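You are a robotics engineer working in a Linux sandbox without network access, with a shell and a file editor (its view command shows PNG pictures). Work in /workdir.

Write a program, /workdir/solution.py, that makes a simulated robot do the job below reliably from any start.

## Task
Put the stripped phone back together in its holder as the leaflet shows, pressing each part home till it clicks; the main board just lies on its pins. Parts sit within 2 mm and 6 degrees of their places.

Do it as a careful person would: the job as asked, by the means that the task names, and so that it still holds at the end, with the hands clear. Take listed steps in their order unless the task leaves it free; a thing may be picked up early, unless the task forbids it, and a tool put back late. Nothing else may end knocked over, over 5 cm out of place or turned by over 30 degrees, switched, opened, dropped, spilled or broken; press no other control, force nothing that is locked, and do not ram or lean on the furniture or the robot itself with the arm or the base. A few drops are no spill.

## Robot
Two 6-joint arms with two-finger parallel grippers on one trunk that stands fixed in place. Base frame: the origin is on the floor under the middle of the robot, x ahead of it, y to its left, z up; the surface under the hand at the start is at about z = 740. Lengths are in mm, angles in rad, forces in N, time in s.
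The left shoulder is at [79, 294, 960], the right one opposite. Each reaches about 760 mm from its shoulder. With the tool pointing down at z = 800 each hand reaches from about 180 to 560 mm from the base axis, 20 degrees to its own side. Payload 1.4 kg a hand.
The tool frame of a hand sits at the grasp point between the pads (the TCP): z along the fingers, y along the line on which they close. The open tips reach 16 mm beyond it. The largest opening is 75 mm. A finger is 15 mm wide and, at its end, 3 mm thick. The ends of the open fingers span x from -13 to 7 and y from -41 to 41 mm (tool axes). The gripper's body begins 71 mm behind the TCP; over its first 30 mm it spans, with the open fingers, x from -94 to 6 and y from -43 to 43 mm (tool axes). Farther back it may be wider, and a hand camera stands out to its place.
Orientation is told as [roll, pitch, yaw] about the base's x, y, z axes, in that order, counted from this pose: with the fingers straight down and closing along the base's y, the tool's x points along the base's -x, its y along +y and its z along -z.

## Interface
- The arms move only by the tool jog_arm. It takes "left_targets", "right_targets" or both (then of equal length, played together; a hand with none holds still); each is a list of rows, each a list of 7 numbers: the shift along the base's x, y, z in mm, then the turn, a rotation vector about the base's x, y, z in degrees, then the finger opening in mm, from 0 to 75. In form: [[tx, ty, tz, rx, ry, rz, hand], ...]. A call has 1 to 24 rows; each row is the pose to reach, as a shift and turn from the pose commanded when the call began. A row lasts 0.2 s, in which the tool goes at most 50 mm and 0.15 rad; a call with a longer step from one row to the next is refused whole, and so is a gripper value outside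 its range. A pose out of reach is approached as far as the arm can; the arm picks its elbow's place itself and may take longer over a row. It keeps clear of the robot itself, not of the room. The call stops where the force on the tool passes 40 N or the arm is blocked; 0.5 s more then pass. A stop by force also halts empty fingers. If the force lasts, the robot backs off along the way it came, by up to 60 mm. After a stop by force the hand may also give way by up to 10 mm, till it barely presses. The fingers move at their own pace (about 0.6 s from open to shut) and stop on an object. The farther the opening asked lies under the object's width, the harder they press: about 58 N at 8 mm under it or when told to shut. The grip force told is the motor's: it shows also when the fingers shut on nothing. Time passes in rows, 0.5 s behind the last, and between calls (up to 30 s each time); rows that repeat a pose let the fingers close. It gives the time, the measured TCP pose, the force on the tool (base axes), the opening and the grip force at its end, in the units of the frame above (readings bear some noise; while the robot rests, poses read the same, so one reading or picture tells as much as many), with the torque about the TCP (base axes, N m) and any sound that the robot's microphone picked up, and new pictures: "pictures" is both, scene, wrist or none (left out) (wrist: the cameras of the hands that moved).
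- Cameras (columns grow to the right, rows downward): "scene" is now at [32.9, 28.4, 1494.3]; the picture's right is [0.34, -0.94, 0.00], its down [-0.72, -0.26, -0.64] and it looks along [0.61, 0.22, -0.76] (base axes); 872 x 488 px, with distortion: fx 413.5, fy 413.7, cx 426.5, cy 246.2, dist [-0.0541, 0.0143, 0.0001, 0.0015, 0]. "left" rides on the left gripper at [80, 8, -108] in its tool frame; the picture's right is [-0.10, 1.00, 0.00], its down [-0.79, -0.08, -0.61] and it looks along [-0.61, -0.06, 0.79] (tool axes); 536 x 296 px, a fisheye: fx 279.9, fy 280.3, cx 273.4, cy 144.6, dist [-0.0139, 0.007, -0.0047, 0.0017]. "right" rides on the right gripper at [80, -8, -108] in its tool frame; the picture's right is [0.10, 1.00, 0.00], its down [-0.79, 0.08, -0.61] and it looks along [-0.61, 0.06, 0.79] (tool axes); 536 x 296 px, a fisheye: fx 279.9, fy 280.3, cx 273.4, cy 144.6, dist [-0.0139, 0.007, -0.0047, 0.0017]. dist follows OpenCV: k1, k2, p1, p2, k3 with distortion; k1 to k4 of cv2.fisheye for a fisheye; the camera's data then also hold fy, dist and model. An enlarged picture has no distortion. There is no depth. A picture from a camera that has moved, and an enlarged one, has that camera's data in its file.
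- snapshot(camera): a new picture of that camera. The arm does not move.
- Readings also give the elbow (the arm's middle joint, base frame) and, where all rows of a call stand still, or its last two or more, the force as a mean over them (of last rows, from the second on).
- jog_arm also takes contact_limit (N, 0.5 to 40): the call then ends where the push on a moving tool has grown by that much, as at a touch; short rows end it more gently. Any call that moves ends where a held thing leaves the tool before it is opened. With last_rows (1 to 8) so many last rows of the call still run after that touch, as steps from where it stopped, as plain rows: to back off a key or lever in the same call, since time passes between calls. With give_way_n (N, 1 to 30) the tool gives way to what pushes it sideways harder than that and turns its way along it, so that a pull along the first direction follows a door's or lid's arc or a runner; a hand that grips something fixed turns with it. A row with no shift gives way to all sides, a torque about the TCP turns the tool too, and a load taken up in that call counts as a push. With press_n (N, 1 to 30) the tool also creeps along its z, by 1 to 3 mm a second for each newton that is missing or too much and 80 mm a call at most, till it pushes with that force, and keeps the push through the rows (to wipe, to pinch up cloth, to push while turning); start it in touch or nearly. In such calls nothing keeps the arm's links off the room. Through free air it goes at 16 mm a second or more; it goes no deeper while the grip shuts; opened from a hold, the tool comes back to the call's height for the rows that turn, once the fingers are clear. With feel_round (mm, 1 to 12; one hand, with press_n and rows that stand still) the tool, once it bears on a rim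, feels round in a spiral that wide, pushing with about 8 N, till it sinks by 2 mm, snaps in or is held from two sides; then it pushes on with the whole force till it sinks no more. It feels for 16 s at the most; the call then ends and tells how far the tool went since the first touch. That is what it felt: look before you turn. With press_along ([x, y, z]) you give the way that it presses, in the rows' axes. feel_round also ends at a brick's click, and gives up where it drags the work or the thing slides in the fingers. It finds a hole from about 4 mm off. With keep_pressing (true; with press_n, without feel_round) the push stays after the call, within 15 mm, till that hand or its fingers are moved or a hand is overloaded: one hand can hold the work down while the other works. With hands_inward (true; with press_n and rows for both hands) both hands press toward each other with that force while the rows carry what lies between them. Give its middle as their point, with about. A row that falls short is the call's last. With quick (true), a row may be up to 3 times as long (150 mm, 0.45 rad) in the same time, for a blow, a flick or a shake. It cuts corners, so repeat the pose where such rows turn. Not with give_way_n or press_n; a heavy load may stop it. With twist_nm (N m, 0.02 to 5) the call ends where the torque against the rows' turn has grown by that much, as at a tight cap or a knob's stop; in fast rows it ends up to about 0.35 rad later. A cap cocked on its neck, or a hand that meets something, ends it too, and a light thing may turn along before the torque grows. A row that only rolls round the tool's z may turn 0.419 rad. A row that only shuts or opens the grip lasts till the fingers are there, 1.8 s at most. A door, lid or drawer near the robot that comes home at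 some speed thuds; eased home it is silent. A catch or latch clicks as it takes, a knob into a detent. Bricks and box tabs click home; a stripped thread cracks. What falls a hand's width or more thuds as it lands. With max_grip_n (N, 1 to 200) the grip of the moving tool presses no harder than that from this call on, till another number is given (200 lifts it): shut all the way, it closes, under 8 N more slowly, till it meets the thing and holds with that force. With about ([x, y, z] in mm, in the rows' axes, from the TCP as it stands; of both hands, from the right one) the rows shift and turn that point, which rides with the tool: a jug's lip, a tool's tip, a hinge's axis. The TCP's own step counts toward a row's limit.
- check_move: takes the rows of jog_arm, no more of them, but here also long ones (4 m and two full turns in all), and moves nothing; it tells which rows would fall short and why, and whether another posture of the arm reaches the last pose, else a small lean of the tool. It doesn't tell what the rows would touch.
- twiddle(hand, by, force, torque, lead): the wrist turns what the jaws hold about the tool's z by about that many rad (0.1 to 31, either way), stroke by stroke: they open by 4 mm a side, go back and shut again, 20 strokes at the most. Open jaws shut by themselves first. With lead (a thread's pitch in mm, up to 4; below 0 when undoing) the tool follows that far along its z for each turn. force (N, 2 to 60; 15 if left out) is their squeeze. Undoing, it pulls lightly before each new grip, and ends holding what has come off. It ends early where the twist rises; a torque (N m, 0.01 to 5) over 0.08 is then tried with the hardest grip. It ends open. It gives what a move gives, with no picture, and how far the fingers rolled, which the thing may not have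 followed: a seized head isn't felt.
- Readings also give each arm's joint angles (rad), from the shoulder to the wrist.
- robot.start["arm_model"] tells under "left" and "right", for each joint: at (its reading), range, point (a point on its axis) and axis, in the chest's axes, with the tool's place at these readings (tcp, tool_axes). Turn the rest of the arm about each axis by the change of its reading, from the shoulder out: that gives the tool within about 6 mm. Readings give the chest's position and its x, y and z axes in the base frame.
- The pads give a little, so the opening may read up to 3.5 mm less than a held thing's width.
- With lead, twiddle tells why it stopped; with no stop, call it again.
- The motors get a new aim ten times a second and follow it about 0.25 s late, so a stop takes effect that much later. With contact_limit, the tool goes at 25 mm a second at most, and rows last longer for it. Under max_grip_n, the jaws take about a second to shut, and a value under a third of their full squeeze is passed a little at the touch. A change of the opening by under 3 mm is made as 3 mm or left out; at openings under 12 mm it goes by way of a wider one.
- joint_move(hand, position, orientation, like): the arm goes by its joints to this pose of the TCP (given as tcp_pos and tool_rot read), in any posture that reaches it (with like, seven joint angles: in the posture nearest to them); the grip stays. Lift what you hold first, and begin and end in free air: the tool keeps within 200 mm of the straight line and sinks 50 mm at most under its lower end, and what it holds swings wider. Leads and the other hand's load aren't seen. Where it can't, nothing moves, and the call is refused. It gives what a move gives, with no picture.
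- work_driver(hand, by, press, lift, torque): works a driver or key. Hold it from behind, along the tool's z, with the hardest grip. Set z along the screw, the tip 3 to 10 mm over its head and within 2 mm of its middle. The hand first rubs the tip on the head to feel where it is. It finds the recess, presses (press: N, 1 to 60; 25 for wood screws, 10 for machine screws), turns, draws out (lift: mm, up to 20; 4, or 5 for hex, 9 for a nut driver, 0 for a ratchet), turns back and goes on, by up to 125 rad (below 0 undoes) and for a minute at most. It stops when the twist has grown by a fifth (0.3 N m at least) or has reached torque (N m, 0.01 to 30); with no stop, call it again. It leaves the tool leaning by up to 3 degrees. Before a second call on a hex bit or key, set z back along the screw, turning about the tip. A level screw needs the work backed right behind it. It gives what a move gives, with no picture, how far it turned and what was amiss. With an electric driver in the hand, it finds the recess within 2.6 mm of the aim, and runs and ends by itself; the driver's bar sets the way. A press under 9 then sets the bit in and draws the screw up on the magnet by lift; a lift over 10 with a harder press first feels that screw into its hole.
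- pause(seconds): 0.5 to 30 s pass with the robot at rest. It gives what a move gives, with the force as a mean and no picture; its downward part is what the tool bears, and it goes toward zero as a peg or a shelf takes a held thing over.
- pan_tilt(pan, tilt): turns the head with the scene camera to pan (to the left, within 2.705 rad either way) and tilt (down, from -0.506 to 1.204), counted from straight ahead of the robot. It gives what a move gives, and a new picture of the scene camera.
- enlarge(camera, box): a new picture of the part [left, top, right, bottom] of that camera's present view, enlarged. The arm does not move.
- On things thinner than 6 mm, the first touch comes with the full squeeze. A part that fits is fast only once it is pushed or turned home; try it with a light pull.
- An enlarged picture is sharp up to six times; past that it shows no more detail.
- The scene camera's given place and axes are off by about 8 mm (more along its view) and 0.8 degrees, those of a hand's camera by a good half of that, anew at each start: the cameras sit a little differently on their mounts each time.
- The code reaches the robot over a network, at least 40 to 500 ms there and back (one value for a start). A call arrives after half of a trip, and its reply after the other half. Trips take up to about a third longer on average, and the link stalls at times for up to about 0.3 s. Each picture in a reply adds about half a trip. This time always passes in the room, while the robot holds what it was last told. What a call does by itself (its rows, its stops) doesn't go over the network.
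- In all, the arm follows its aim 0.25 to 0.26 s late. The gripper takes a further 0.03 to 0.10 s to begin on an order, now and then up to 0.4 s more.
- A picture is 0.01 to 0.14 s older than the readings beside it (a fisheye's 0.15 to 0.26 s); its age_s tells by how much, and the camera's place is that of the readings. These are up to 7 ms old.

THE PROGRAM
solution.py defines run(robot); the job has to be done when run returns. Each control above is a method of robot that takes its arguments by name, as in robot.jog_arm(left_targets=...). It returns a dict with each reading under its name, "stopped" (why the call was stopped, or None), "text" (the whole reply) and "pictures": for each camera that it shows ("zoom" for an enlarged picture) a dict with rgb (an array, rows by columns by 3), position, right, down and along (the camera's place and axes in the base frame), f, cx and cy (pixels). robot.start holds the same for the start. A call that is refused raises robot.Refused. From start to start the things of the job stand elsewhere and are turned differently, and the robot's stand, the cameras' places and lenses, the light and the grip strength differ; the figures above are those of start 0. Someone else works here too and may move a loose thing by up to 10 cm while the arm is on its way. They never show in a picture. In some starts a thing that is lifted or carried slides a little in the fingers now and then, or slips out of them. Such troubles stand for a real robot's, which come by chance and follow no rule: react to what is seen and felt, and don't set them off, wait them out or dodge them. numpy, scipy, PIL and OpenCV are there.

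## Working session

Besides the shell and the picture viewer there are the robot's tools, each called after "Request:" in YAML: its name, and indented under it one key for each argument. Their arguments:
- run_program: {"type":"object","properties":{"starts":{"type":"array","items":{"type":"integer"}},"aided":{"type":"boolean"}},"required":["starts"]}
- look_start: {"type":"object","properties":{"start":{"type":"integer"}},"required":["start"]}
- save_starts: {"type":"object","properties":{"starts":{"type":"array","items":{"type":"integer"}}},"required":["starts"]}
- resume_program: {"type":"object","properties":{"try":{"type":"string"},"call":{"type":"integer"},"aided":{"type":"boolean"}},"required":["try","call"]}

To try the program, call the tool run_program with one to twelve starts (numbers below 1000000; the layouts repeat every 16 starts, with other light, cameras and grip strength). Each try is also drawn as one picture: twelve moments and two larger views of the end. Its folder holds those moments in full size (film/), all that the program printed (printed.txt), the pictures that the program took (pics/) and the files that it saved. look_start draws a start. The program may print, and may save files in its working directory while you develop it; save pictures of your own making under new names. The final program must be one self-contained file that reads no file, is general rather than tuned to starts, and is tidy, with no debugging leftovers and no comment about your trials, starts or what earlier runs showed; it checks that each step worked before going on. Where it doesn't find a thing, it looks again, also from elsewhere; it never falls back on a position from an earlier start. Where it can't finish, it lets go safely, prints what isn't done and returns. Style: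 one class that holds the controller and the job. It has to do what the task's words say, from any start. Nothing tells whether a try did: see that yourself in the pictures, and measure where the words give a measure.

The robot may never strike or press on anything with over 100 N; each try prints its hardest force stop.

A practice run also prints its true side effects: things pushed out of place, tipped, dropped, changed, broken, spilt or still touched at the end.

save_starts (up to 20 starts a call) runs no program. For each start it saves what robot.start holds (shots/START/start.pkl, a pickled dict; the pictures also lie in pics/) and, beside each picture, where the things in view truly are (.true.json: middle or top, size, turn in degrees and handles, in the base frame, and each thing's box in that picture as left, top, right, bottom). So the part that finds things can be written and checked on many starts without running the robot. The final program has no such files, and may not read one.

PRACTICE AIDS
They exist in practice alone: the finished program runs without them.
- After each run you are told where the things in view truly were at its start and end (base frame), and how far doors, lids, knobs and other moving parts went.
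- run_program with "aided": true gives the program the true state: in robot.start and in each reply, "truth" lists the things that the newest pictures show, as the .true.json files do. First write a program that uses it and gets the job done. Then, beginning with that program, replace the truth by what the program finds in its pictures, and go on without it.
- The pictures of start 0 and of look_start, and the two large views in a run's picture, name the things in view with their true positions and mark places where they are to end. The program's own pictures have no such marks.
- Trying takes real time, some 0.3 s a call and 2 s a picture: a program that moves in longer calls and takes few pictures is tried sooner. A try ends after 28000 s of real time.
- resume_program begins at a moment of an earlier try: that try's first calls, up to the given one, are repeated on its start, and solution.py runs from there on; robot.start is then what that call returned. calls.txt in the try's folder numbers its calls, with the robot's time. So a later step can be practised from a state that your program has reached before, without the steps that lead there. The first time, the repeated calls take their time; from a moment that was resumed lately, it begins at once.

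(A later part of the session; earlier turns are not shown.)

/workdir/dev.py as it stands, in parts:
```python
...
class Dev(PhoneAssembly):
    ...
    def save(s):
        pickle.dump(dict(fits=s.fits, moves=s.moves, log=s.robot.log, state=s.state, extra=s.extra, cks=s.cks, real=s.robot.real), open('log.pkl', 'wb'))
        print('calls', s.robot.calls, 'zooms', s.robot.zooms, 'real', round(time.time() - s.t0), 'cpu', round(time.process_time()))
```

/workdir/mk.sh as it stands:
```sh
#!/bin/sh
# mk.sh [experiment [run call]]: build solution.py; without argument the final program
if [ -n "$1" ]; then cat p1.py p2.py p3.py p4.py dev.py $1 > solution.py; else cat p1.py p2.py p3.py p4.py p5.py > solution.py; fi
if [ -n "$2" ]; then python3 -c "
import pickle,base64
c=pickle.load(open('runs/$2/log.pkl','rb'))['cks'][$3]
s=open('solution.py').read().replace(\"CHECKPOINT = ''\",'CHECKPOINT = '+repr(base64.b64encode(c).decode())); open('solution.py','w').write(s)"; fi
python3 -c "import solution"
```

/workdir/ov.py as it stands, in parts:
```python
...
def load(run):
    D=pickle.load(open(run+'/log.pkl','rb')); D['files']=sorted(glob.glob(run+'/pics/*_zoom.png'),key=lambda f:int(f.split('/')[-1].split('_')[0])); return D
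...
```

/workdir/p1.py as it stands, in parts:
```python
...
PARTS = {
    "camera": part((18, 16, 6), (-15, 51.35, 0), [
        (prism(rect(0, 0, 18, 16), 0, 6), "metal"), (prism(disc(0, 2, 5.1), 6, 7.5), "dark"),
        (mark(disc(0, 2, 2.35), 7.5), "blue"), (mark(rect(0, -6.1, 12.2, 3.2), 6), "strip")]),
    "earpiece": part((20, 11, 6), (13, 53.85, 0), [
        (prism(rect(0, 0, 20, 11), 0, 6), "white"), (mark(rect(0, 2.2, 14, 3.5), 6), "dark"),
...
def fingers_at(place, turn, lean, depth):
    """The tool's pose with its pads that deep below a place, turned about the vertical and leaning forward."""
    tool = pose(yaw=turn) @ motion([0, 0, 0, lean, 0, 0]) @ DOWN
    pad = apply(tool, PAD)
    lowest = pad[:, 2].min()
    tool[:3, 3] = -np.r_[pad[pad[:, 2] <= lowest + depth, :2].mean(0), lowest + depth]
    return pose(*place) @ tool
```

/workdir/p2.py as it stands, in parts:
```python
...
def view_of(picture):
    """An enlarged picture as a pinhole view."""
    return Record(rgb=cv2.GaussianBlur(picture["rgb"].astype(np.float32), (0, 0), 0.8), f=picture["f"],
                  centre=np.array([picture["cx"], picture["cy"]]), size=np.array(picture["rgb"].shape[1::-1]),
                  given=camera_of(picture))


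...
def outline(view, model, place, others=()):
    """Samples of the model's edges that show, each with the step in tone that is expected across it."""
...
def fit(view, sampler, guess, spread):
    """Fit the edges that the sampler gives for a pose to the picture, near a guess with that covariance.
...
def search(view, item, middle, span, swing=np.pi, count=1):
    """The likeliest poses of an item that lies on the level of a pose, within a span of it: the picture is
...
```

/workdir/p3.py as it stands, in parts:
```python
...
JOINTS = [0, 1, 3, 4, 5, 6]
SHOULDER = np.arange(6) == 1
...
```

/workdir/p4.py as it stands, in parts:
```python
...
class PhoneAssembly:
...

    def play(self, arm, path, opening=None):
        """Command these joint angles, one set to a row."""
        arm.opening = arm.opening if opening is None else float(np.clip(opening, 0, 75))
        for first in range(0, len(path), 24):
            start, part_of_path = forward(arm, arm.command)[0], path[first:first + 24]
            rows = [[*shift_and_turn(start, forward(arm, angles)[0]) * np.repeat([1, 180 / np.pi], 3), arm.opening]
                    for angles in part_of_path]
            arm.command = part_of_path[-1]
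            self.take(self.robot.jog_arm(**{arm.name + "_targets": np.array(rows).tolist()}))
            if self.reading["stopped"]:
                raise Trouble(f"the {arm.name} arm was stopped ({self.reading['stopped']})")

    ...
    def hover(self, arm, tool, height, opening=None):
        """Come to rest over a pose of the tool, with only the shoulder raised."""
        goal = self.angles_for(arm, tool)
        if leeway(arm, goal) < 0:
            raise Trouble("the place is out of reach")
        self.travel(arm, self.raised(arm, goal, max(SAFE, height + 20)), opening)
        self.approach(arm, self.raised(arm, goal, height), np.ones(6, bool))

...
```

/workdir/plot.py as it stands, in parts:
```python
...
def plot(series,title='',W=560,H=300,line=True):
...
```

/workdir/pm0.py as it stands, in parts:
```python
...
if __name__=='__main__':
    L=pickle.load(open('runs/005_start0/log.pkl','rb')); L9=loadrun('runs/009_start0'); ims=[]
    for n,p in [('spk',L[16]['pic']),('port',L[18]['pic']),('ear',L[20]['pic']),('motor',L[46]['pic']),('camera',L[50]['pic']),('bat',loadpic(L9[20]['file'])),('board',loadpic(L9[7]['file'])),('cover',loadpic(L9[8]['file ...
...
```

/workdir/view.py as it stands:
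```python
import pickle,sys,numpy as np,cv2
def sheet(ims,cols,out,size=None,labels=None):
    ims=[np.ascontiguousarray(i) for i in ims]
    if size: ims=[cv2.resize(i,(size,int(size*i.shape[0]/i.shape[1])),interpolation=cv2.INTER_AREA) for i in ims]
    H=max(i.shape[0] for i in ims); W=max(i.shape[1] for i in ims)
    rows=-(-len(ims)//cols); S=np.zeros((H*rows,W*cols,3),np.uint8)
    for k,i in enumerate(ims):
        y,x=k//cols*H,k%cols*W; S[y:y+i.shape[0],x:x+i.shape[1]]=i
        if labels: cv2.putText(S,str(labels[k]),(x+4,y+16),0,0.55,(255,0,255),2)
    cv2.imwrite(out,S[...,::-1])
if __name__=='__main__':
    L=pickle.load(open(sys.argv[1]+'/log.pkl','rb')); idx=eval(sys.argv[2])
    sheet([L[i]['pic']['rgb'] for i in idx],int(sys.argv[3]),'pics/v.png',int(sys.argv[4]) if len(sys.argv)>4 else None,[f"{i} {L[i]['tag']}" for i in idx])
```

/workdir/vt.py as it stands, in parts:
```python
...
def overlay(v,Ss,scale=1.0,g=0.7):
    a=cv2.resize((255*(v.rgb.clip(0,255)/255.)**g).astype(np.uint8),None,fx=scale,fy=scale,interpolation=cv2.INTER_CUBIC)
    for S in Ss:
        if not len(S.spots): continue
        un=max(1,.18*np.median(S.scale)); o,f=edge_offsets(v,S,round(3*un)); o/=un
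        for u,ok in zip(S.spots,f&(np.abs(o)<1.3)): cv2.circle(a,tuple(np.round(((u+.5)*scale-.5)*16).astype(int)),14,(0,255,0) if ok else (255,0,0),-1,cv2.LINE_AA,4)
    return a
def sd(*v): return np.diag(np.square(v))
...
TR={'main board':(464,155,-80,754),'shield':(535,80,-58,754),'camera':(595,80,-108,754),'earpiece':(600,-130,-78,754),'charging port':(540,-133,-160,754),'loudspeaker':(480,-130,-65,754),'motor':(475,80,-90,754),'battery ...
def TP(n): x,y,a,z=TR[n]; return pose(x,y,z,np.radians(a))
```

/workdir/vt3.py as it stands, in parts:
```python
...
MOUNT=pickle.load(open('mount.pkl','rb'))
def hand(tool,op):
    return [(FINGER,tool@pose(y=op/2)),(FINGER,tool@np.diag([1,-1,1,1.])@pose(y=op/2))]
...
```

View /workdir/pics/v.png

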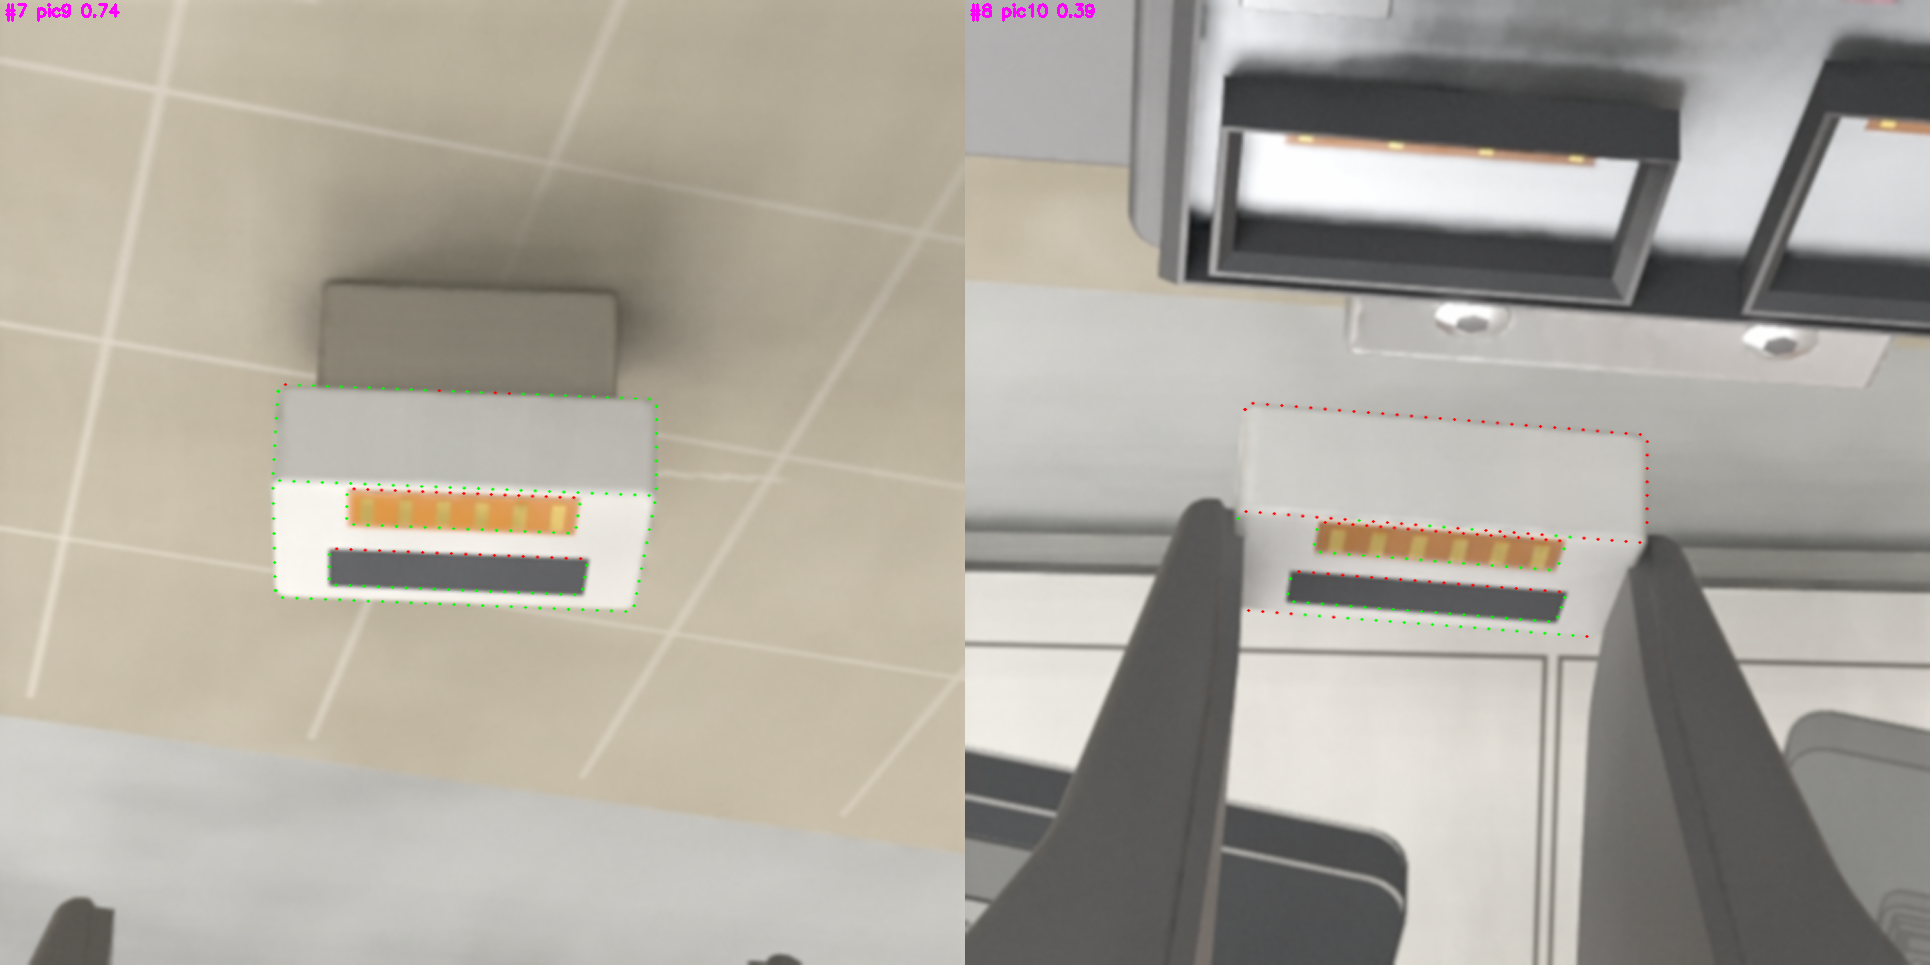

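```bash
cd /workdir && cat e1.py e2.py e3.py id1.py id2.py id3.py plot.py
```

```text
def run(robot):
    D=Dev(robot); h='right'
    D.go('left',[300,330,960]); D.show('left')
    R=tool(-90,-28)
    D.last=robot.joint_move(hand=h,position=[480,-100,880],orientation=list(rpy(R))); D.show(h); print(D.last['text'])
    for i in range(3):
        D.go(h,[530,-25,830],R); D.show(h)
    D.snap(h); D.zoom(h,[130,60,410,215]); D.snap('scene')
    D.last=robot.pan_tilt(pan=-0.05,tilt=0.97); 
    D.zoom('scene',[380,150,560,290])
    for ax in range(3):
        for sg in (1,-1,1):
            for k in range(6):
                v=np.zeros(7); v[ax]=sg*1.0; v[6]=75
                D.jog(h,[v]); D.show(h,f'ax{ax} {sg}')
    D.jog(h,[[0,0,0,0,0,0,15]]*2); D.show(h); D.snap(h); D.zoom(h,[210,90,330,157])
    D.zoom('scene',[380,150,560,290])
    D.save()
def run(robot):
    D=Dev(robot); h='right'
    D.go('left',[300,330,960])
    def at(h,p,R,jm=False):
        if jm: D.last=robot.joint_move(hand=h,position=[p[0]-20,p[1],p[2]+70],orientation=list(rpy(R)))
        for i in range(3): D.go(h,p,R)
        D.show(h)
    def grid(h,tag,us=(235,310),vs=(75,145)):
        D.zoom(h,[153,20,393,260],tag+'_w')
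        for v in vs:
            for u in us: D.zoom(h,[u-45,v-45,u+45,v+45],tag)
    B=tool(-90,-28)
    at(h,[570,-25,815],B,True); grid(h,'Btop',vs=(95,165))
    at(h,[525,-25,815],B); grid(h,'Bmid',vs=(95,165))
    at(h,[480,-25,815],B); grid(h,'Blow',vs=(95,165))
    for n,p in [('spk',(480,-130)),('port',(540,-133)),('ear',(600,-130))]:
        at(h,[p[0],p[1],815],B); at(h,[p[0],p[1],795],B); grid(h,n,us=(280,),vs=(130,)); D.go(h,[p[0],p[1],820],B)
    at(h,[560,-210,795],B); grid(h,'bat',vs=(130,))
    D.go(h,[500,-150,900],B)
    A=tool(0,30)
    at(h,[560,-25,815],A,True); grid(h,'Atop',vs=(50,115))
    at(h,[465,-25,815],A); grid(h,'Alow',vs=(50,115))
    for n,p in [('spk',(480,-130)),('port',(540,-133)),('ear',(600,-130))]:
        at(h,[p[0]-35,p[1],815],A); at(h,[p[0]-35,p[1],790],A); grid(h,'A'+n,us=(280,),vs=(100,)); D.go(h,[p[0]-35,p[1],820],A)
    D.go(h,[450,-150,900],A)
    at(h,[450,-20,900],B,True); D.jog(h,[[0,0,0,0,0,0,20]]*2)
    at('left',[370,0,900],tool(0,45),True); grid('left','fing',us=(235,310),vs=(70,140))
    D.go('left',[330,200,930]); D.go(h,[350,-300,950])
    h='left'; B=tool(90,-25)
    for n,p in [('mot',(475,80)),('shield',(535,80)),('cam',(595,80)),('board',(464,155)),('cover',(578,165))]:
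        at(h,[p[0],p[1],815],B,n=='mot'); at(h,[p[0],p[1],795],B); grid(h,n,us=(270,),vs=(130,)); D.go(h,[p[0],p[1],820],B)
    D.go(h,[500,150,900],B)
    at(h,[440,80,815],A,True)
    for n,p in [('mot',(475,80)),('shield',(535,80)),('cam',(595,80)),('board',(464,155)),('cover',(530,165))]:
        at(h,[p[0]-35,p[1],815],A); at(h,[p[0]-35,p[1],790],A); grid(h,'A'+n,us=(270,),vs=(100,)); D.go(h,[p[0]-35,p[1],820],A)
    D.save()
def run(robot):
    D=Dev(robot); h='right'
    D.go('left',[300,330,960],tool(0,0))
    D.go(h,[450,-120,920],tool(-90,-28))
    W=[163,20,383,240]
    for p,y,l in [((540,-25,835),-90,-30),((500,-25,835),-90,-30),((470,-25,835),-90,-28),((500,5,845),-80,-20),((520,-60,850),-90,-45),((490,-25,850),-60,0),((490,-25,860),0,20),((540,-25,850),0,30),((500,-25,830),0,20),((470,-25,850),60,20),((500,-15,840),90,25),((470,-25,870),0,10),((450,-25,850),-90,-20)]:
        try: D.go(h,p,tool(y,l),hold=3)
        except AssertionError as e: print('skip',e); continue
        D.zoom(h,W,'geo'); D.play(h,[D.qc[h]]*2,2); D.zoom(h,W,'geo'); D.play(h,[D.qc[h]]*2,75)
    D.go(h,(510,-25,840),tool(-90,-28),hold=3)
    for j,d in enumerate([.001,.001,.0015,.003,.003,.004]):
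        k=0
        for sg,n in [(1,14),(-1,28),(1,24)]:
            for i in range(n):
                q=D.qc[h].copy(); q[j]+=sg*d; D.play(h,[q]); k+=1
                if k%3==0: D.zoom(h,[193,50,353,210],f'j{j}')
                else: D.note(h,f'j{j}')
        q=D.qc[h].copy(); q[j]-=10*d; D.play(h,[q])
    D.save()
from fm5 import *
from kin import Arm
from plot import plot
par,_=pickle.load(open('fm5.pkl','rb'))
out={}
for st in [0,3]:
    A=Arm(pickle.load(open(f'shots/{st}/start.pkl','rb'))['arm_model']['right']); C=None
    L=[l for l in loadrun(f'runs/006_start{st}') if l['tag']!='geo']
    for l in L:
        if 'n' not in l: continue
        p=loadpic(l['file']); p['tool']=inv(camT(p))@toolT(l); p['op']=75
        if C is None: T=inv(camT(p))@TF; T=coarse(build(frame(par)+fing(p,T)),p,T,70); T=coarse(build(frame(par)+fing(p,T)),p,T,6)
        else: T=coarse(build(frame(par)+fing(p,inv(camT(p))@C)),p,inv(camT(p))@C,10)
        import io,contextlib
        with contextlib.redirect_stdout(io.StringIO()): _,(T,)=bundle(frame,par,[],[p],[T],[0],[6,4,3,2],fing)
        C=camT(p)@T; Tt=TF@inv(T)@p['tool']; l['true']=Tt; l['qt']=A.ik(Tt[:3,3],Tt[:3,:3],l['q'])[0]
    out[st]=L
pickle.dump(out,open('id1.pkl','wb'))
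import pickle,numpy as np
from plot import plot
from view import sheet
out=pickle.load(open('id1.pkl','rb')); ims=[]
for j in range(6):
  for st in [0,3]:
    L=[l for l in out[st] if l['tag']==f'j{j}']; c0=L[0]['qc'][j]; k=np.arange(len(L)); kk=np.array([i for i in k if 'qt' in L[i]])
    q=np.array([l['q'][j]-c0 for l in L])*1e3; qt=np.array([L[i]['qt'][j]-c0 for i in kk])*1e3; qt+=(q[kk]-qt).mean()
    ims.append(plot([(k,np.array([l['qc'][j]-c0 for l in L])*1e3),(k,q),(kk,qt)],f'start {st} j{j} cmd red, read green, true blue (mrad)',640,230))
sheet(ims,2,'pics/v.png')
import pickle,numpy as np
from kin import *
np.set_printoptions(precision=3,suppress=True,linewidth=200)
for st in [0,3]:
    A=Arm(pickle.load(open(f'shots/{st}/start.pkl','rb'))['arm_model']['right'])
    L=pickle.load(open(f'runs/006_start{st}/log.pkl','rb')); E=[];Tq=[];tags=[]
    for l in L:
        J=A.fk(l['q'],True)[2].copy(); J[:3]/=1000; s=l['state']; Tq.append(J.T@np.r_[s['right_contact_force'],s['right_torque']]); E.append(l['qc']-l['q']); tags.append(l['tag'])
    E=np.array(E);Tq=np.array(Tq);tags=np.array(tags)
    for j in range(6):
        m=tags==f'j{j}'; c=np.polyfit(E[m,j],Tq[m,j],1); print(st,j,'K,off',c,'res',np.std(Tq[m,j]-np.polyval(c,E[m,j])).round(3),'erange',E[m,j].min().round(4),E[m,j].max().round(4),'geo',(E[tags=='geo',j][::2]*1e3).round(0))
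    print(A.fk(L[-1]['q'],True)[2])
    print(np.array([np.array(l['state']['right_joint angles'])[[0,1,3,4,5,6]]-l['q'] for l in L[:26:4]]))
import numpy as np,cv2
COLS=[(200,0,0),(0,140,0),(0,0,220),(200,120,0),(150,0,180),(0,150,150)]
def plot(series,title='',W=560,H=300,line=True):
    im=np.full((H,W,3),255,np.uint8); X=np.concatenate([s[0] for s in series]);Y=np.concatenate([s[1] for s in series])
    x0,x1,y0,y1=X.min(),X.max()+1e-9,Y.min(),Y.max()+1e-9
    f=lambda x,y:(int(45+(x-x0)/(x1-x0)*(W-55)),int(H-18-(y-y0)/(y1-y0)*(H-38)))
    for k in range(5):
        y=y0+(y1-y0)*k/4; cv2.line(im,f(x0,y),f(x1,y),(225,225,225)); cv2.putText(im,f'{y:.3g}',(0,f(x0,y)[1]+3),0,.38,(0,0,0))
        x=x0+(x1-x0)*k/4; cv2.putText(im,f'{x:.3g}',(f(x,y0)[0]-15,H-3),0,.38,(0,0,0))
    for (x,y),c in zip(series,COLS*5):
        P=[f(a,b) for a,b in zip(x,y)]
        for p in P: cv2.circle(im,p,2,c,-1)
        if line: cv2.polylines(im,[np.array(P)],False,c,1,cv2.LINE_AA)
    cv2.putText(im,title,(50,13),0,.45,(0,0,0)); return im
```

```bash
cd /workdir && python3 id2.py; python3 id3.py
```

```text
0 0 K,off [-76.269   0.609] res 0.416 erange -0.0067 0.0091 geo [ 5.  7.  7.  8. -4.  4.  9. -9.  0.  1. -7.  8. -7.]
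0 1 K,off [-19.071   0.13 ] res 0.41 erange -0.0021 0.0277 geo [ 33. -39. -28.  30. -37.  25. -36.   8.  26. -33.  25.  24. -35.]
0 2 K,off [-104.722   -0.162] res 0.608 erange -0.0189 0.0093 geo [-29.  15.   5. -24.  11. -13.  13.  -1.   4.   6. -17. -11.  16.]
0 3 K,off [-23.195   0.444] res 0.362 erange -0.021 0.0219 geo [ -6. -17.  -7.  16.  -7.  13. -11. -19.  10.  -6.  11.   7. -17.]
0 4 K,off [-5.356 -0.05 ] res 0.091 erange -0.0228 0.0158 geo [-20. -10.  15.  16. -20.  11.  16.   8. -11. -14. -12.  10. -17.]
0 5 K,off [-5.836  0.005] res 0.074 erange -0.0153 0.0194 geo [ 13.  14.  13.  -8.  -7. -12. -11. -13.  11. -13. -15.  11.  12.]
[[-273.389 -113.297 -268.807 -189.236   61.599   43.965]
 [ 451.798  -39.814  -94.462  -66.499 -118.986   -1.265]
 [   0.    -496.827 -290.65   -52.893 -106.467   -0.447]
 [   0.      -0.332   -0.332   -0.332   -0.929    0.004]
 [   0.       0.943    0.943    0.943   -0.327    0.458]
 [   1.       0.      -0.      -0.      -0.173   -0.889]]
[[ 0.     0.    -0.001 -0.    -0.001 -0.001]
 [ 0.     0.002 -0.001  0.002  0.001  0.   ]
 [-0.001  0.001 -0.003  0.003 -0.    -0.001]
 [ 0.001  0.001 -0.002  0.001  0.002  0.001]
 [-0.001  0.002 -0.004  0.003 -0.001 -0.   ]
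 [ 0.001 -0.    -0.001  0.    -0.    -0.   ]
 [ 0.     0.001  0.002 -0.002 -0.002  0.001]]
3 0 K,off [-39.545   0.85 ] res 0.464 erange -0.0092 0.0092 geo [ 4.  9.  8.  8. -5.  7.  7. -7.  1.  1. -6. 10. -8.]
3 1 K,off [-2.13   0.098] res 0.391 erange -0.0012 0.0285 geo [ 28. -38. -38.  32. -43.  31. -38.   6.  23. -34.  25.  23. -36.]
3 2 K,off [-93.662  -0.085] res 0.646 erange -0.024 0.0102 geo [-27.  12.  21. -29.  23. -31.  17.   1.   8.  10. -19. -15.  20.]
3 3 K,off [-19.828   0.328] res 0.418 erange -0.0238 0.0304 geo [-10. -13. -19.  19. -22.  22. -16. -21.  18. -12.  14.  21. -22.]
3 4 K,off [-4.327 -0.052] res 0.096 erange -0.028 0.0189 geo [-23.  -8.  15.  16. -23.  19.  13.  13. -10. -14. -18.  17. -19.]
3 5 K,off [-6.803 -0.007] res 0.088 erange -0.0175 0.0183 geo [ 11.  13.  13. -14.  -1.  -9. -11. -10.  15. -14. -13.  11.   8.]
[[-273.49  -113.52  -269.052 -188.854   61.247   44.054]
 [ 450.696  -39.824  -94.388  -66.253 -118.489   -0.879]
 [   0.    -495.793 -289.513  -52.04  -107.347   -0.409]
 [   0.      -0.331   -0.331   -0.331   -0.93     0.001]
 [   0.       0.944    0.944    0.944   -0.326    0.461]
 [   1.       0.       0.       0.      -0.17    -0.887]]
[[-0.001  0.002 -0.001  0.001 -0.002  0.001]
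 [ 0.     0.001 -0.002  0.004 -0.001 -0.   ]
 [ 0.001 -0.002  0.003 -0.003 -0.001  0.   ]
 [-0.     0.001  0.001  0.001 -0.001 -0.002]
 [ 0.001 -0.001  0.004 -0.002  0.002  0.   ]
 [ 0.     0.001 -0.002  0.002 -0.002 -0.001]
 [ 0.    -0.     0.001 -0.002  0.001  0.   ]]
```

View /workdir/pics/v.png

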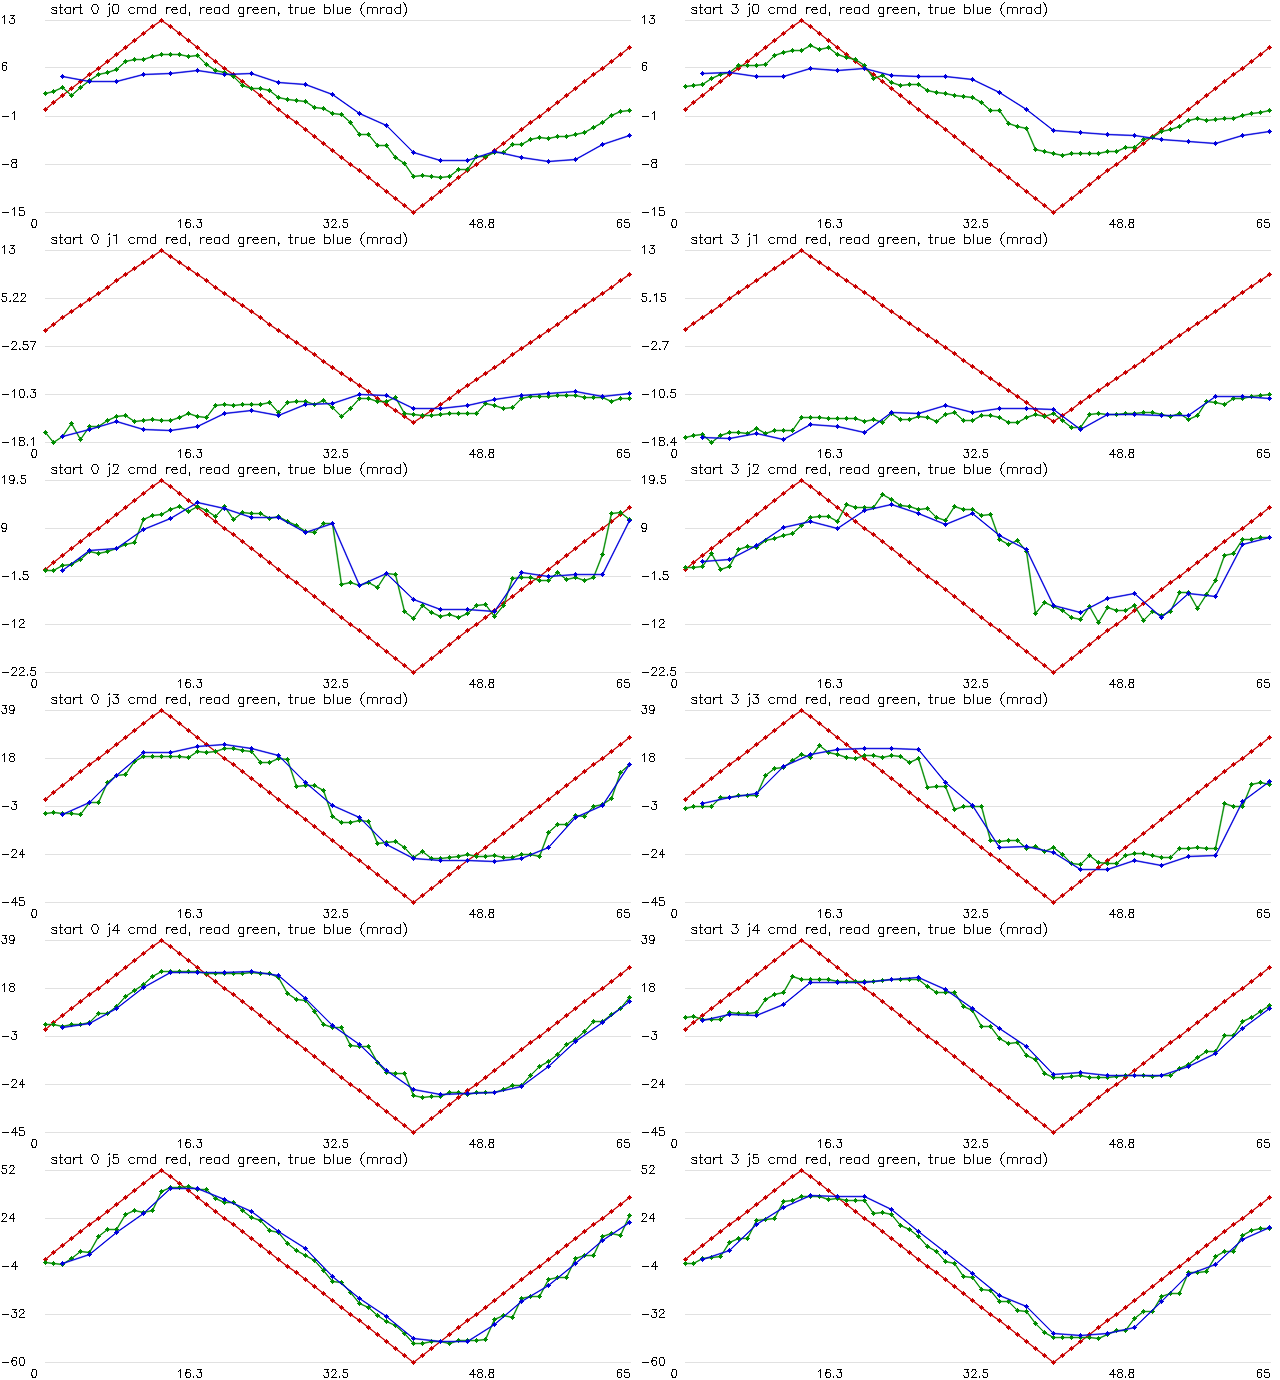

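```bash
cd /workdir && cat > x2.py <<'E'
def run(robot):
    job = Dev(robot); arm = job.arms[1]; rng = np.random.default_rng(0)
    try:
        job.hover(arm, fingers_at((40, 20, 40), 0, 0.55, 0), 50)
        q0 = arm.angles.copy(); band = np.array([8, 33, 20, 20, 20, 14]) * 1e-3
        for mode, n in (('j1', 30), ('all', 50), ('wrist', 20)):
            m = {'j1': SHOULDER, 'all': np.ones(6), 'wrist': np.array([1, 0, 0, 1, 1, 1])}[mode]
            for k in range(n):
                q = arm.angles.copy(); way = np.where(np.abs(q - q0) > 0.015, np.sign(q0 - q), rng.choice([-1, 1], 6))
                A = way * m * band * rng.uniform(0.8, 2.6, 6)
                job.play(arm, [q + A, q]); job.extra.append((mode, A, arm.angles - q, np.array(job.reading['right_joint angles'])[JOINTS]))
    finally:
        job.save()
E
./mk.sh x2.py 011_start0 22
```

```text
(no output)
```

Request:
resume_program:
  try: "011_start0"
  call: 22

```text
start 0: the program crashed; ended at 86 s after 31 calls; force stops 0; side effects: none; picture: runs/012_start0/film.png
truly, at the start (base frame, mm): main board middle [464.0, 155.0, 756.0], turned -80.0 degrees; processor shield middle [535.0, 80.0, 756.0], turned -58.0 degrees; camera unit middle [595.0, 80.0, 758.0], turned -108.0 degrees; earpiece unit middle [600.0, -130.0, 757.0], turned -78.0 degrees; charging port unit middle [540.0, -133.0, 757.0], turned -160.0 degrees; loudspeaker unit middle [480.0, -130.0, 757.0], turned -65.0 degrees; vibration motor middle [475.0, 80.0, 757.0], turned -90.0 degrees; slim battery middle [560.0, -210.0, 757.0], turned -106.0 degrees; back cover middle [578.0, 165.0, 751.0], turned -90.0 degrees; clamped phone frame middle [530.0, -25.0, 765.0], turned -90.0 degrees; beige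 job board middle [530.0, -25.0, 748.0], turned -90.0 degrees
truly, at the end (base frame, mm): main board middle [464.0, 155.0, 756.0], turned -80.0 degrees; processor shield middle [535.0, 80.0, 756.0], turned -58.0 degrees; camera unit middle [595.0, 80.0, 758.0], turned -108.0 degrees; earpiece unit middle [600.0, -130.0, 757.0], turned -78.0 degrees; charging port unit middle [540.0, -133.0, 757.0], turned -160.0 degrees; loudspeaker unit middle [480.0, -130.0, 757.0], turned -65.0 degrees; vibration motor middle [475.0, 80.0, 757.0], turned -90.0 degrees; slim battery middle [560.0, -210.0, 757.0], turned -106.0 degrees; back cover middle [578.0, 165.0, 751.0], turned -90.0 degrees; clamped phone frame middle [530.0, -25.0, 765.0], turned -90.0 degrees; beige job board middle [530.0, -25.0, 748.0], turned -90.0 degrees; rugged phone leaflet middle [797.0, -45.0, 873.0], turned -84.0 degrees
calls 52 zooms 0 real 31 cpu 1
Traceback (most recent call last):
  File "solution.py", line 954, in run
    job.play(arm, [q + A, q]); job.extra.append((mode, A, arm.angles - q, np.array(job.reading['right_joint angles'])[JOINTS]))
    ~~~~~~~~^^^^^^^^^^^^^^^^^
  File "solution.py", line 620, in play
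    self.take(self.robot.jog_arm(**{arm.name + "_targets": np.array(rows).tolist()}))
              ~~~~~~~~~~~~~~~~~~^^^^^^^^^^^^^^^^^^^^^^^^^^^^^^^^^^^^^^^^^^^^^^^^^^^^
  File "solution.py", line 899, in call
    t = time.time(); r = getattr(s.r, k)(**kw); s.real.append(time.time() - t); s.calls += 1; s.zooms += k == 'enlarge'
                         ~~~~~~~~~~~~~~~^^^^^^
Refused: row 1 steps farther than a row can; nothing moved
```

```bash
cd /workdir && python3 - <<'E'
s=open('p4.py').read()
s=s.replace("def play(self, arm, path, opening=None):","def play(self, arm, path, opening=None, **options):").replace('''np.array(rows).tolist()}))''','''np.array(rows).tolist()}, **options))''')
open('p4.py','w').write(s)
import pickle,numpy as np
D=pickle.load(open('runs/012_start0/log.pkl','rb'))
for m,A,d,_ in sorted(D['extra'],key=lambda e:e[1][1]): print(round(A[1]*1e3),(d*1e3).round(1))
E
head -5 runs/012_start0/calls.txt; tail -3 runs/012_start0/calls.txt; sed -i 's/job.play(arm, \[q + A, q\])/job.play(arm, [q + A, q], quick=True)/; s/((.j1., 30), /(/' x2.py; ./mk.sh x2.py 011_start0 22
```

```text
-81 [ -0.2 -24.1  -0.8   1.6   1.    2.1]
-81 [ -0.  -15.5  -1.9   2.    0.7   0.8]
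-76 [ -0.6 -11.6   5.3  -3.   -0.6  -1.1]
-75 [-1.1 -8.7  2.3 -2.6 -2.1 -1.4]
-70 [ 1.  -4.5  2.6 -2.5  0.3 -0.2]
-69 [ 0.1 -2.7  4.  -4.5 -1.9 -2.4]
-66 [-0.  -4.7  0.7 -0.2 -2.  -0.2]
-66 [-0.1 -4.3  2.  -1.4 -0.5  0.7]
-63 [ -1.3 -11.5   5.    2.2  -2.1  -0.5]
-60 [ 0.6  0.  -0.9  1.   0.3  0.6]
-55 [ 0.5  0.  -0.1  0.2  0.2  0.4]
-52 [-0.4  0.5 -1.4  1.2  0.8  1.5]
-51 [ 0.2  0.6 -0.8  1.1  1.9  0.4]
-49 [ 1.2  0.3 -0.4  1.2  2.4  1.3]
-48 [-1.2 -1.   1.5 -0.7 -0.5 -1.1]
-45 [-0.  -0.4  1.6 -1.7 -0.9 -1.9]
-42 [-0.4  0.1 -0.2  0.3  0.3  0.6]
-40 [-0.7 -0.8  6.1 -0.4  0.7  0.6]
-34 [ 0.2  0.2 -0.4  0.2  0.1  0.2]
-32 [ 0.6  0.2  3.3 -1.9  1.2  0. ]
-28 [-0.2  0.6 -0.2  0.3 -1.  -0.8]
50 [ 0.3 10.1 -1.7  1.8 -0.  -0.6]
61 [ 0.8 10.4 -0.7  0.9  0.7  0.7]
69 [-0.6  7.6 13.7 -1.  -0.1  0. ]
75 [-0.4 17.  -0.3  0.2  2.   0.6]
81 [-0.6 21.4  0.8  1.4 -0.3  0.5]
82 [0.5 9.5 1.7 1.8 1.  0.2]
85 [ 0.3 28.6  3.1 -2.4 -0.3 -0.5]
1 2.2 s jog_arm
2 3.6 s jog_arm
3 5.0 s pan_tilt
4 7.4 s enlarge
5 22.9 s jog_arm
50 83.8 s jog_arm
51 84.8 s jog_arm
52 85.8 s jog_arm
```

Request:
resume_program:
  try: "011_start0"
  call: 22

```text
start 0: the program ran to its end; ended at 128 s after 72 calls; force stops 0; side effects: none; picture: runs/013_start0/film.png
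truly, at the start (base frame, mm): main board middle [464.0, 155.0, 756.0], turned -80.0 degrees; processor shield middle [535.0, 80.0, 756.0], turned -58.0 degrees; camera unit middle [595.0, 80.0, 758.0], turned -108.0 degrees; earpiece unit middle [600.0, -130.0, 757.0], turned -78.0 degrees; charging port unit middle [540.0, -133.0, 757.0], turned -160.0 degrees; loudspeaker unit middle [480.0, -130.0, 757.0], turned -65.0 degrees; vibration motor middle [475.0, 80.0, 757.0], turned -90.0 degrees; slim battery middle [560.0, -210.0, 757.0], turned -106.0 degrees; back cover middle [578.0, 165.0, 751.0], turned -90.0 degrees; clamped phone frame middle [530.0, -25.0, 765.0], turned -90.0 degrees; beige job board middle [530.0, -25.0, 748.0], turned -90.0 degrees
truly, at the end (base frame, mm): main board middle [464.0, 155.0, 756.0], turned -80.0 degrees; processor shield middle [535.0, 80.0, 756.0], turned -58.0 degrees; camera unit middle [595.0, 80.0, 758.0], turned -108.0 degrees; earpiece unit middle [600.0, -130.0, 757.0], turned -78.0 degrees; charging port unit middle [540.0, -133.0, 757.0], turned -160.0 degrees; loudspeaker unit middle [480.0, -130.0, 757.0], turned -65.0 degrees; vibration motor middle [475.0, 80.0, 757.0], turned -90.0 degrees; slim battery middle [560.0, -210.0, 757.0], turned -106.0 degrees; back cover middle [578.0, 165.0, 751.0], turned -90.0 degrees; clamped phone frame middle [530.0, -25.0, 765.0], turned -90.0 degrees; beige job board middle [530.0, -25.0, 748.0], turned -90.0 degrees; rugged phone leaflet middle [797.0, -45.0, 873.0], turned -84.0 degrees
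calls 94 zooms 0 real 83 cpu 1
```

```bash
cd /workdir && cat > an5.py <<'E'
import pickle,numpy as np,sys
from plot import plot
from view import sheet
D=pickle.load(open(sys.argv[1]+'/log.pkl','rb')); ims=[]
for j in range(6):
    S=[]
    for mode in sorted(set(e[0] for e in D['extra'])):
        E=[e for e in D['extra'] if e[0]==mode]; S.append((np.array([e[1][j] for e in E])*1e3,np.array([e[2][j] for e in E])*1e3))
    ims.append(plot(S,f'j{j} step vs pulse',line=False))
sheet(ims,3,'pics/v.png')
E
python3 an5.py runs/013_start0
```

```text
(no output)
```

View /workdir/pics/v.png

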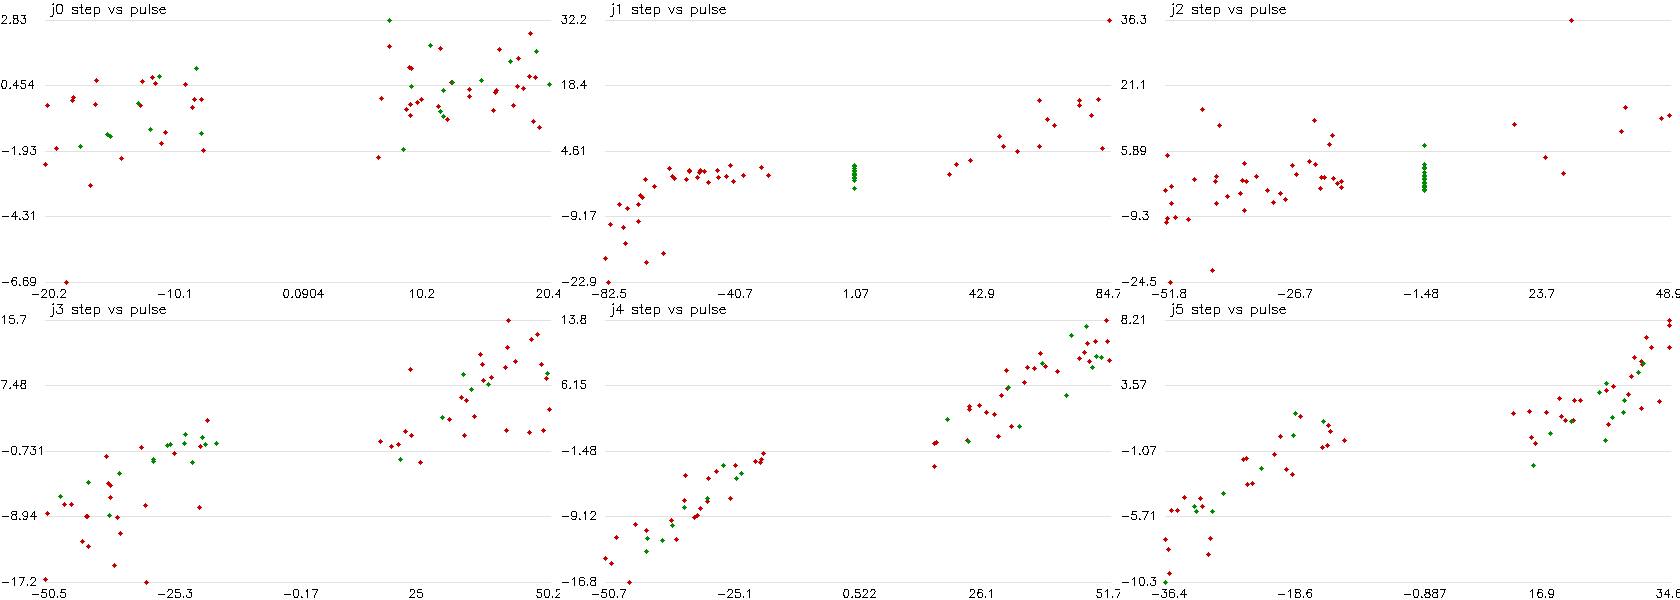

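```bash
cd /workdir && python3 - <<'E'
import pickle,numpy as np
np.set_printoptions(precision=1,suppress=True,linewidth=200)
D=pickle.load(open('runs/012_start0/log.pkl','rb'))
L=[r for k,kw,r in D['log']][2:]
for e,a,b in zip(D['extra'][1:],L,L[1:]):
    print(f'{e[1][1]*1e3:4.0f}',np.array(b['right_tcp_pos'])-a['right_tcp_pos'],(np.array(b['right_tool_rot'])-a['right_tool_rot'])*1e3,(np.array(b['right_joint angles'])-a['right_joint angles'])[[0,1,3,4,5,6]]*1e3,e[2]*1e3,'L',np.array(b['left_tcp_pos'])-a['left_tcp_pos'])
E
```

```text
 -28 [-0.1  0.  -0.3] [0. 1. 1.] [0. 0. 0. 2. 0. 0.] [-0.2  0.6 -0.2  0.3 -1.  -0.8] L [-0.1  0.   0. ]
 -66 [0.2 0.2 1.7] [ 3. -3. -2.] [ 0. -3. -2.  0.  0.  0.] [-0.1 -4.3  2.  -1.4 -0.5  0.7] L [-0.3  0.1 -0.2]
  50 [-1.1 -0.4 -4.9] [-6.  9.  4.] [ 0. 10.  0.  0.  0.  0.] [ 0.3 10.1 -1.7  1.8 -0.  -0.6] L [0. 0. 0.]
 -60 [-0.1  0.3  0.2] [0. 0. 0.] [ 0. -2.  2.  0.  0.  0.] [ 0.6  0.  -0.9  1.   0.3  0.6] L [-0.1 -0.1  0. ]
 -76 [0.6 0.  4.6] [ 5. -8. -2.] [  0. -10.   3.  -2.   0.   0.] [ -0.6 -11.6   5.3  -3.   -0.6  -1.1] L [0. 0. 0.]
 -40 [-1.2 -1.2 -1.5] [-3.  4.  0.] [-2.  0.  5.  2.  0.  0.] [-0.7 -0.8  6.1 -0.4  0.7  0.6] L [-0.1  0.   0. ]
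  82 [-1.9 -0.9 -5.6] [-8. 11.  4.] [2. 9. 4. 0. 0. 0.] [0.5 9.5 1.7 1.8 1.  0.2] L [ 0.   0.  -0.1]
 -63 [-0.3 -0.6  4.2] [ 4. -3. -2.] [ -2. -13.   7.  -2.   0.   0.] [ -1.3 -11.5   5.    2.2  -2.1  -0.5] L [-0.1  0.   0. ]
 -70 [0.1 0.6 1.7] [ 2. -4.  0.] [ 2. -3.  0.  0.  0.  0.] [ 1.  -4.5  2.6 -2.5  0.3 -0.2] L [0. 0. 0.]
  85 [ -3.7  -1.8 -15.6] [-16.  26.   9.] [ 0. 30.  0.  0.  0.  0.] [ 0.3 28.6  3.1 -2.4 -0.3 -0.5] L [-0.1  0.   0. ]
 -81 [ 2.8  1.3 12.6] [ 13. -21.  -9.] [  0. -27.   5.  -2.  -1.   0.] [ -0.2 -24.1  -0.8   1.6   1.    2.1] L [0. 0. 0.]
 -69 [0.  0.3 0.4] [ 2. -2.  2.] [ 0. -1. -2.  0.  1.  0.] [ 0.1 -2.7  4.  -4.5 -1.9 -2.4] L [-0.1 -0.1  0. ]
 -52 [ 0.2 -0.2  0.1] [ 0.  0. -2.] [0. 0. 0. 0. 0. 0.] [-0.4  0.5 -1.4  1.2  0.8  1.5] L [ 0.   0.  -0.1]
  61 [-1.3 -0.3 -5.2] [-6.  9.  3.] [ 0. 10.  0.  0.  0.  0.] [ 0.8 10.4 -0.7  0.9  0.7  0.7] L [ 0.  -0.2  0. ]
 -48 [ 0.1 -0.6  0.1] [0. 0. 0.] [-2.  0.  2.  0.  0.  0.] [-1.2 -1.   1.5 -0.7 -0.5 -1.1] L [0. 0. 0.]
 -51 [ 0.  -0.2 -0.1] [-2.  0.  0.] [ 0.  0. -2.  0.  0.  0.] [ 0.2  0.6 -0.8  1.1  1.9  0.4] L [-0.1  0.   0. ]
 -34 [0.  0.1 0. ] [0. 0. 0.] [0. 0. 2. 0. 0. 0.] [ 0.2  0.2 -0.4  0.2  0.1  0.2] L [0. 0. 0.]
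 -42 [ 0.1 -0.2  0. ] [ 0.  0. -1.] [0. 0. 0. 0. 0. 0.] [-0.4  0.1 -0.2  0.3  0.3  0.6] L [-0.1  0.   0. ]
 -75 [1.  0.2 3.9] [ 6. -7. -2.] [ 0. -9.  0.  0.  0.  0.] [-1.1 -8.7  2.3 -2.6 -2.1 -1.4] L [0. 0. 0.]
  69 [-4.2 -2.6 -8.2] [-11.  18.   5.] [ 0.  7. 16. -5.  0.  0.] [-0.6  7.6 13.7 -1.  -0.1  0. ] L [0. 0. 0.]
 -32 [-0.6 -0.2 -1. ] [-2.  1.  1.] [0. 0. 3. 0. 0. 0.] [ 0.6  0.2  3.3 -1.9  1.2  0. ] L [-0.1  0.   0. ]
 -66 [0.3 0.5 2.2] [ 4. -3. -1.] [ 0. -3.  0.  0.  0.  0.] [-0.  -4.7  0.7 -0.2 -2.  -0.2] L [ 0.  -0.1 -0.1]
 -49 [-0.3  0.2 -0.1] [-2.  0.  0.] [0. 0. 0. 0. 0. 0.] [ 1.2  0.3 -0.4  1.2  2.4  1.3] L [-0.1  0.   0. ]
  81 [ -3.   -1.9 -11.3] [-12.  21.   5.] [ 0. 21.  0.  2.  0.  0.] [-0.6 21.4  0.8  1.4 -0.3  0.5] L [0. 0. 0.]
 -45 [-0.1  0.  -0.2] [0. 0. 2.] [0. 2. 0. 0. 0. 0.] [-0.  -0.4  1.6 -1.7 -0.9 -1.9] L [0. 0. 0.]
 -55 [-0.1  0.2  0. ] [0. 0. 0.] [ 0. -2.  0.  0.  0.  0.] [ 0.5  0.  -0.1  0.2  0.2  0.4] L [-0.1  0.   0. ]
 -81 [2.1 1.  8.4] [  8. -14.  -5.] [  0. -16.   2.  -2.   0.   0.] [ -0.  -15.5  -1.9   2.    0.7   0.8] L [0. 0. 0.]
```

```bash
cd /workdir && cat > vt4.py <<'E'
from vt3 import *
L=pickle.load(open('runs/005_start0/log.pkl','rb')); OBS=[]; ims=[];lab=[]
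K=dict(spk='loudspeaker',port='charging port',ear='earpiece',bat='battery',mot='motor',shield='shield',cam='camera',board='main board',cover='back cover')
for i,l in enumerate(L):
    t=l['tag'].lstrip('A').replace('_w','')
    if t not in K or 'pic' not in l: continue
    n=K[t]; it=PARTS[n]; v=view_of(l['pic'])
    if l['tag'].endswith('_w') and n not in('battery','back cover','main board'): continue
    h='right' if TR[n][1]<0 else 'left'
    G=inv(v.given)@TP(n); C=search(v,it,G,(25,25),.2)
    tool=inv(MOUNT[0,h]); oth=hand(tool,75)
    r=fit(v,lambda T:outline(v,it.model,T,oth),C[0][1],sd(2,2,6,.04,.04,.06))
    if r.share>.55 and r.count>60: OBS.append((n,l['pic'],[o[1] for o in oth],r.place,r.share)); ims.append(overlay(v,[outline(v,it.model,r.place,oth)],.7)); lab.append(f'{i} {r.share:.2f}')
pickle.dump(OBS,open('obs5.pkl','wb')); sheet(ims,5,'pics/v.png',None,lab)
E
python3 vt4.py
```

```text
(no output)
```

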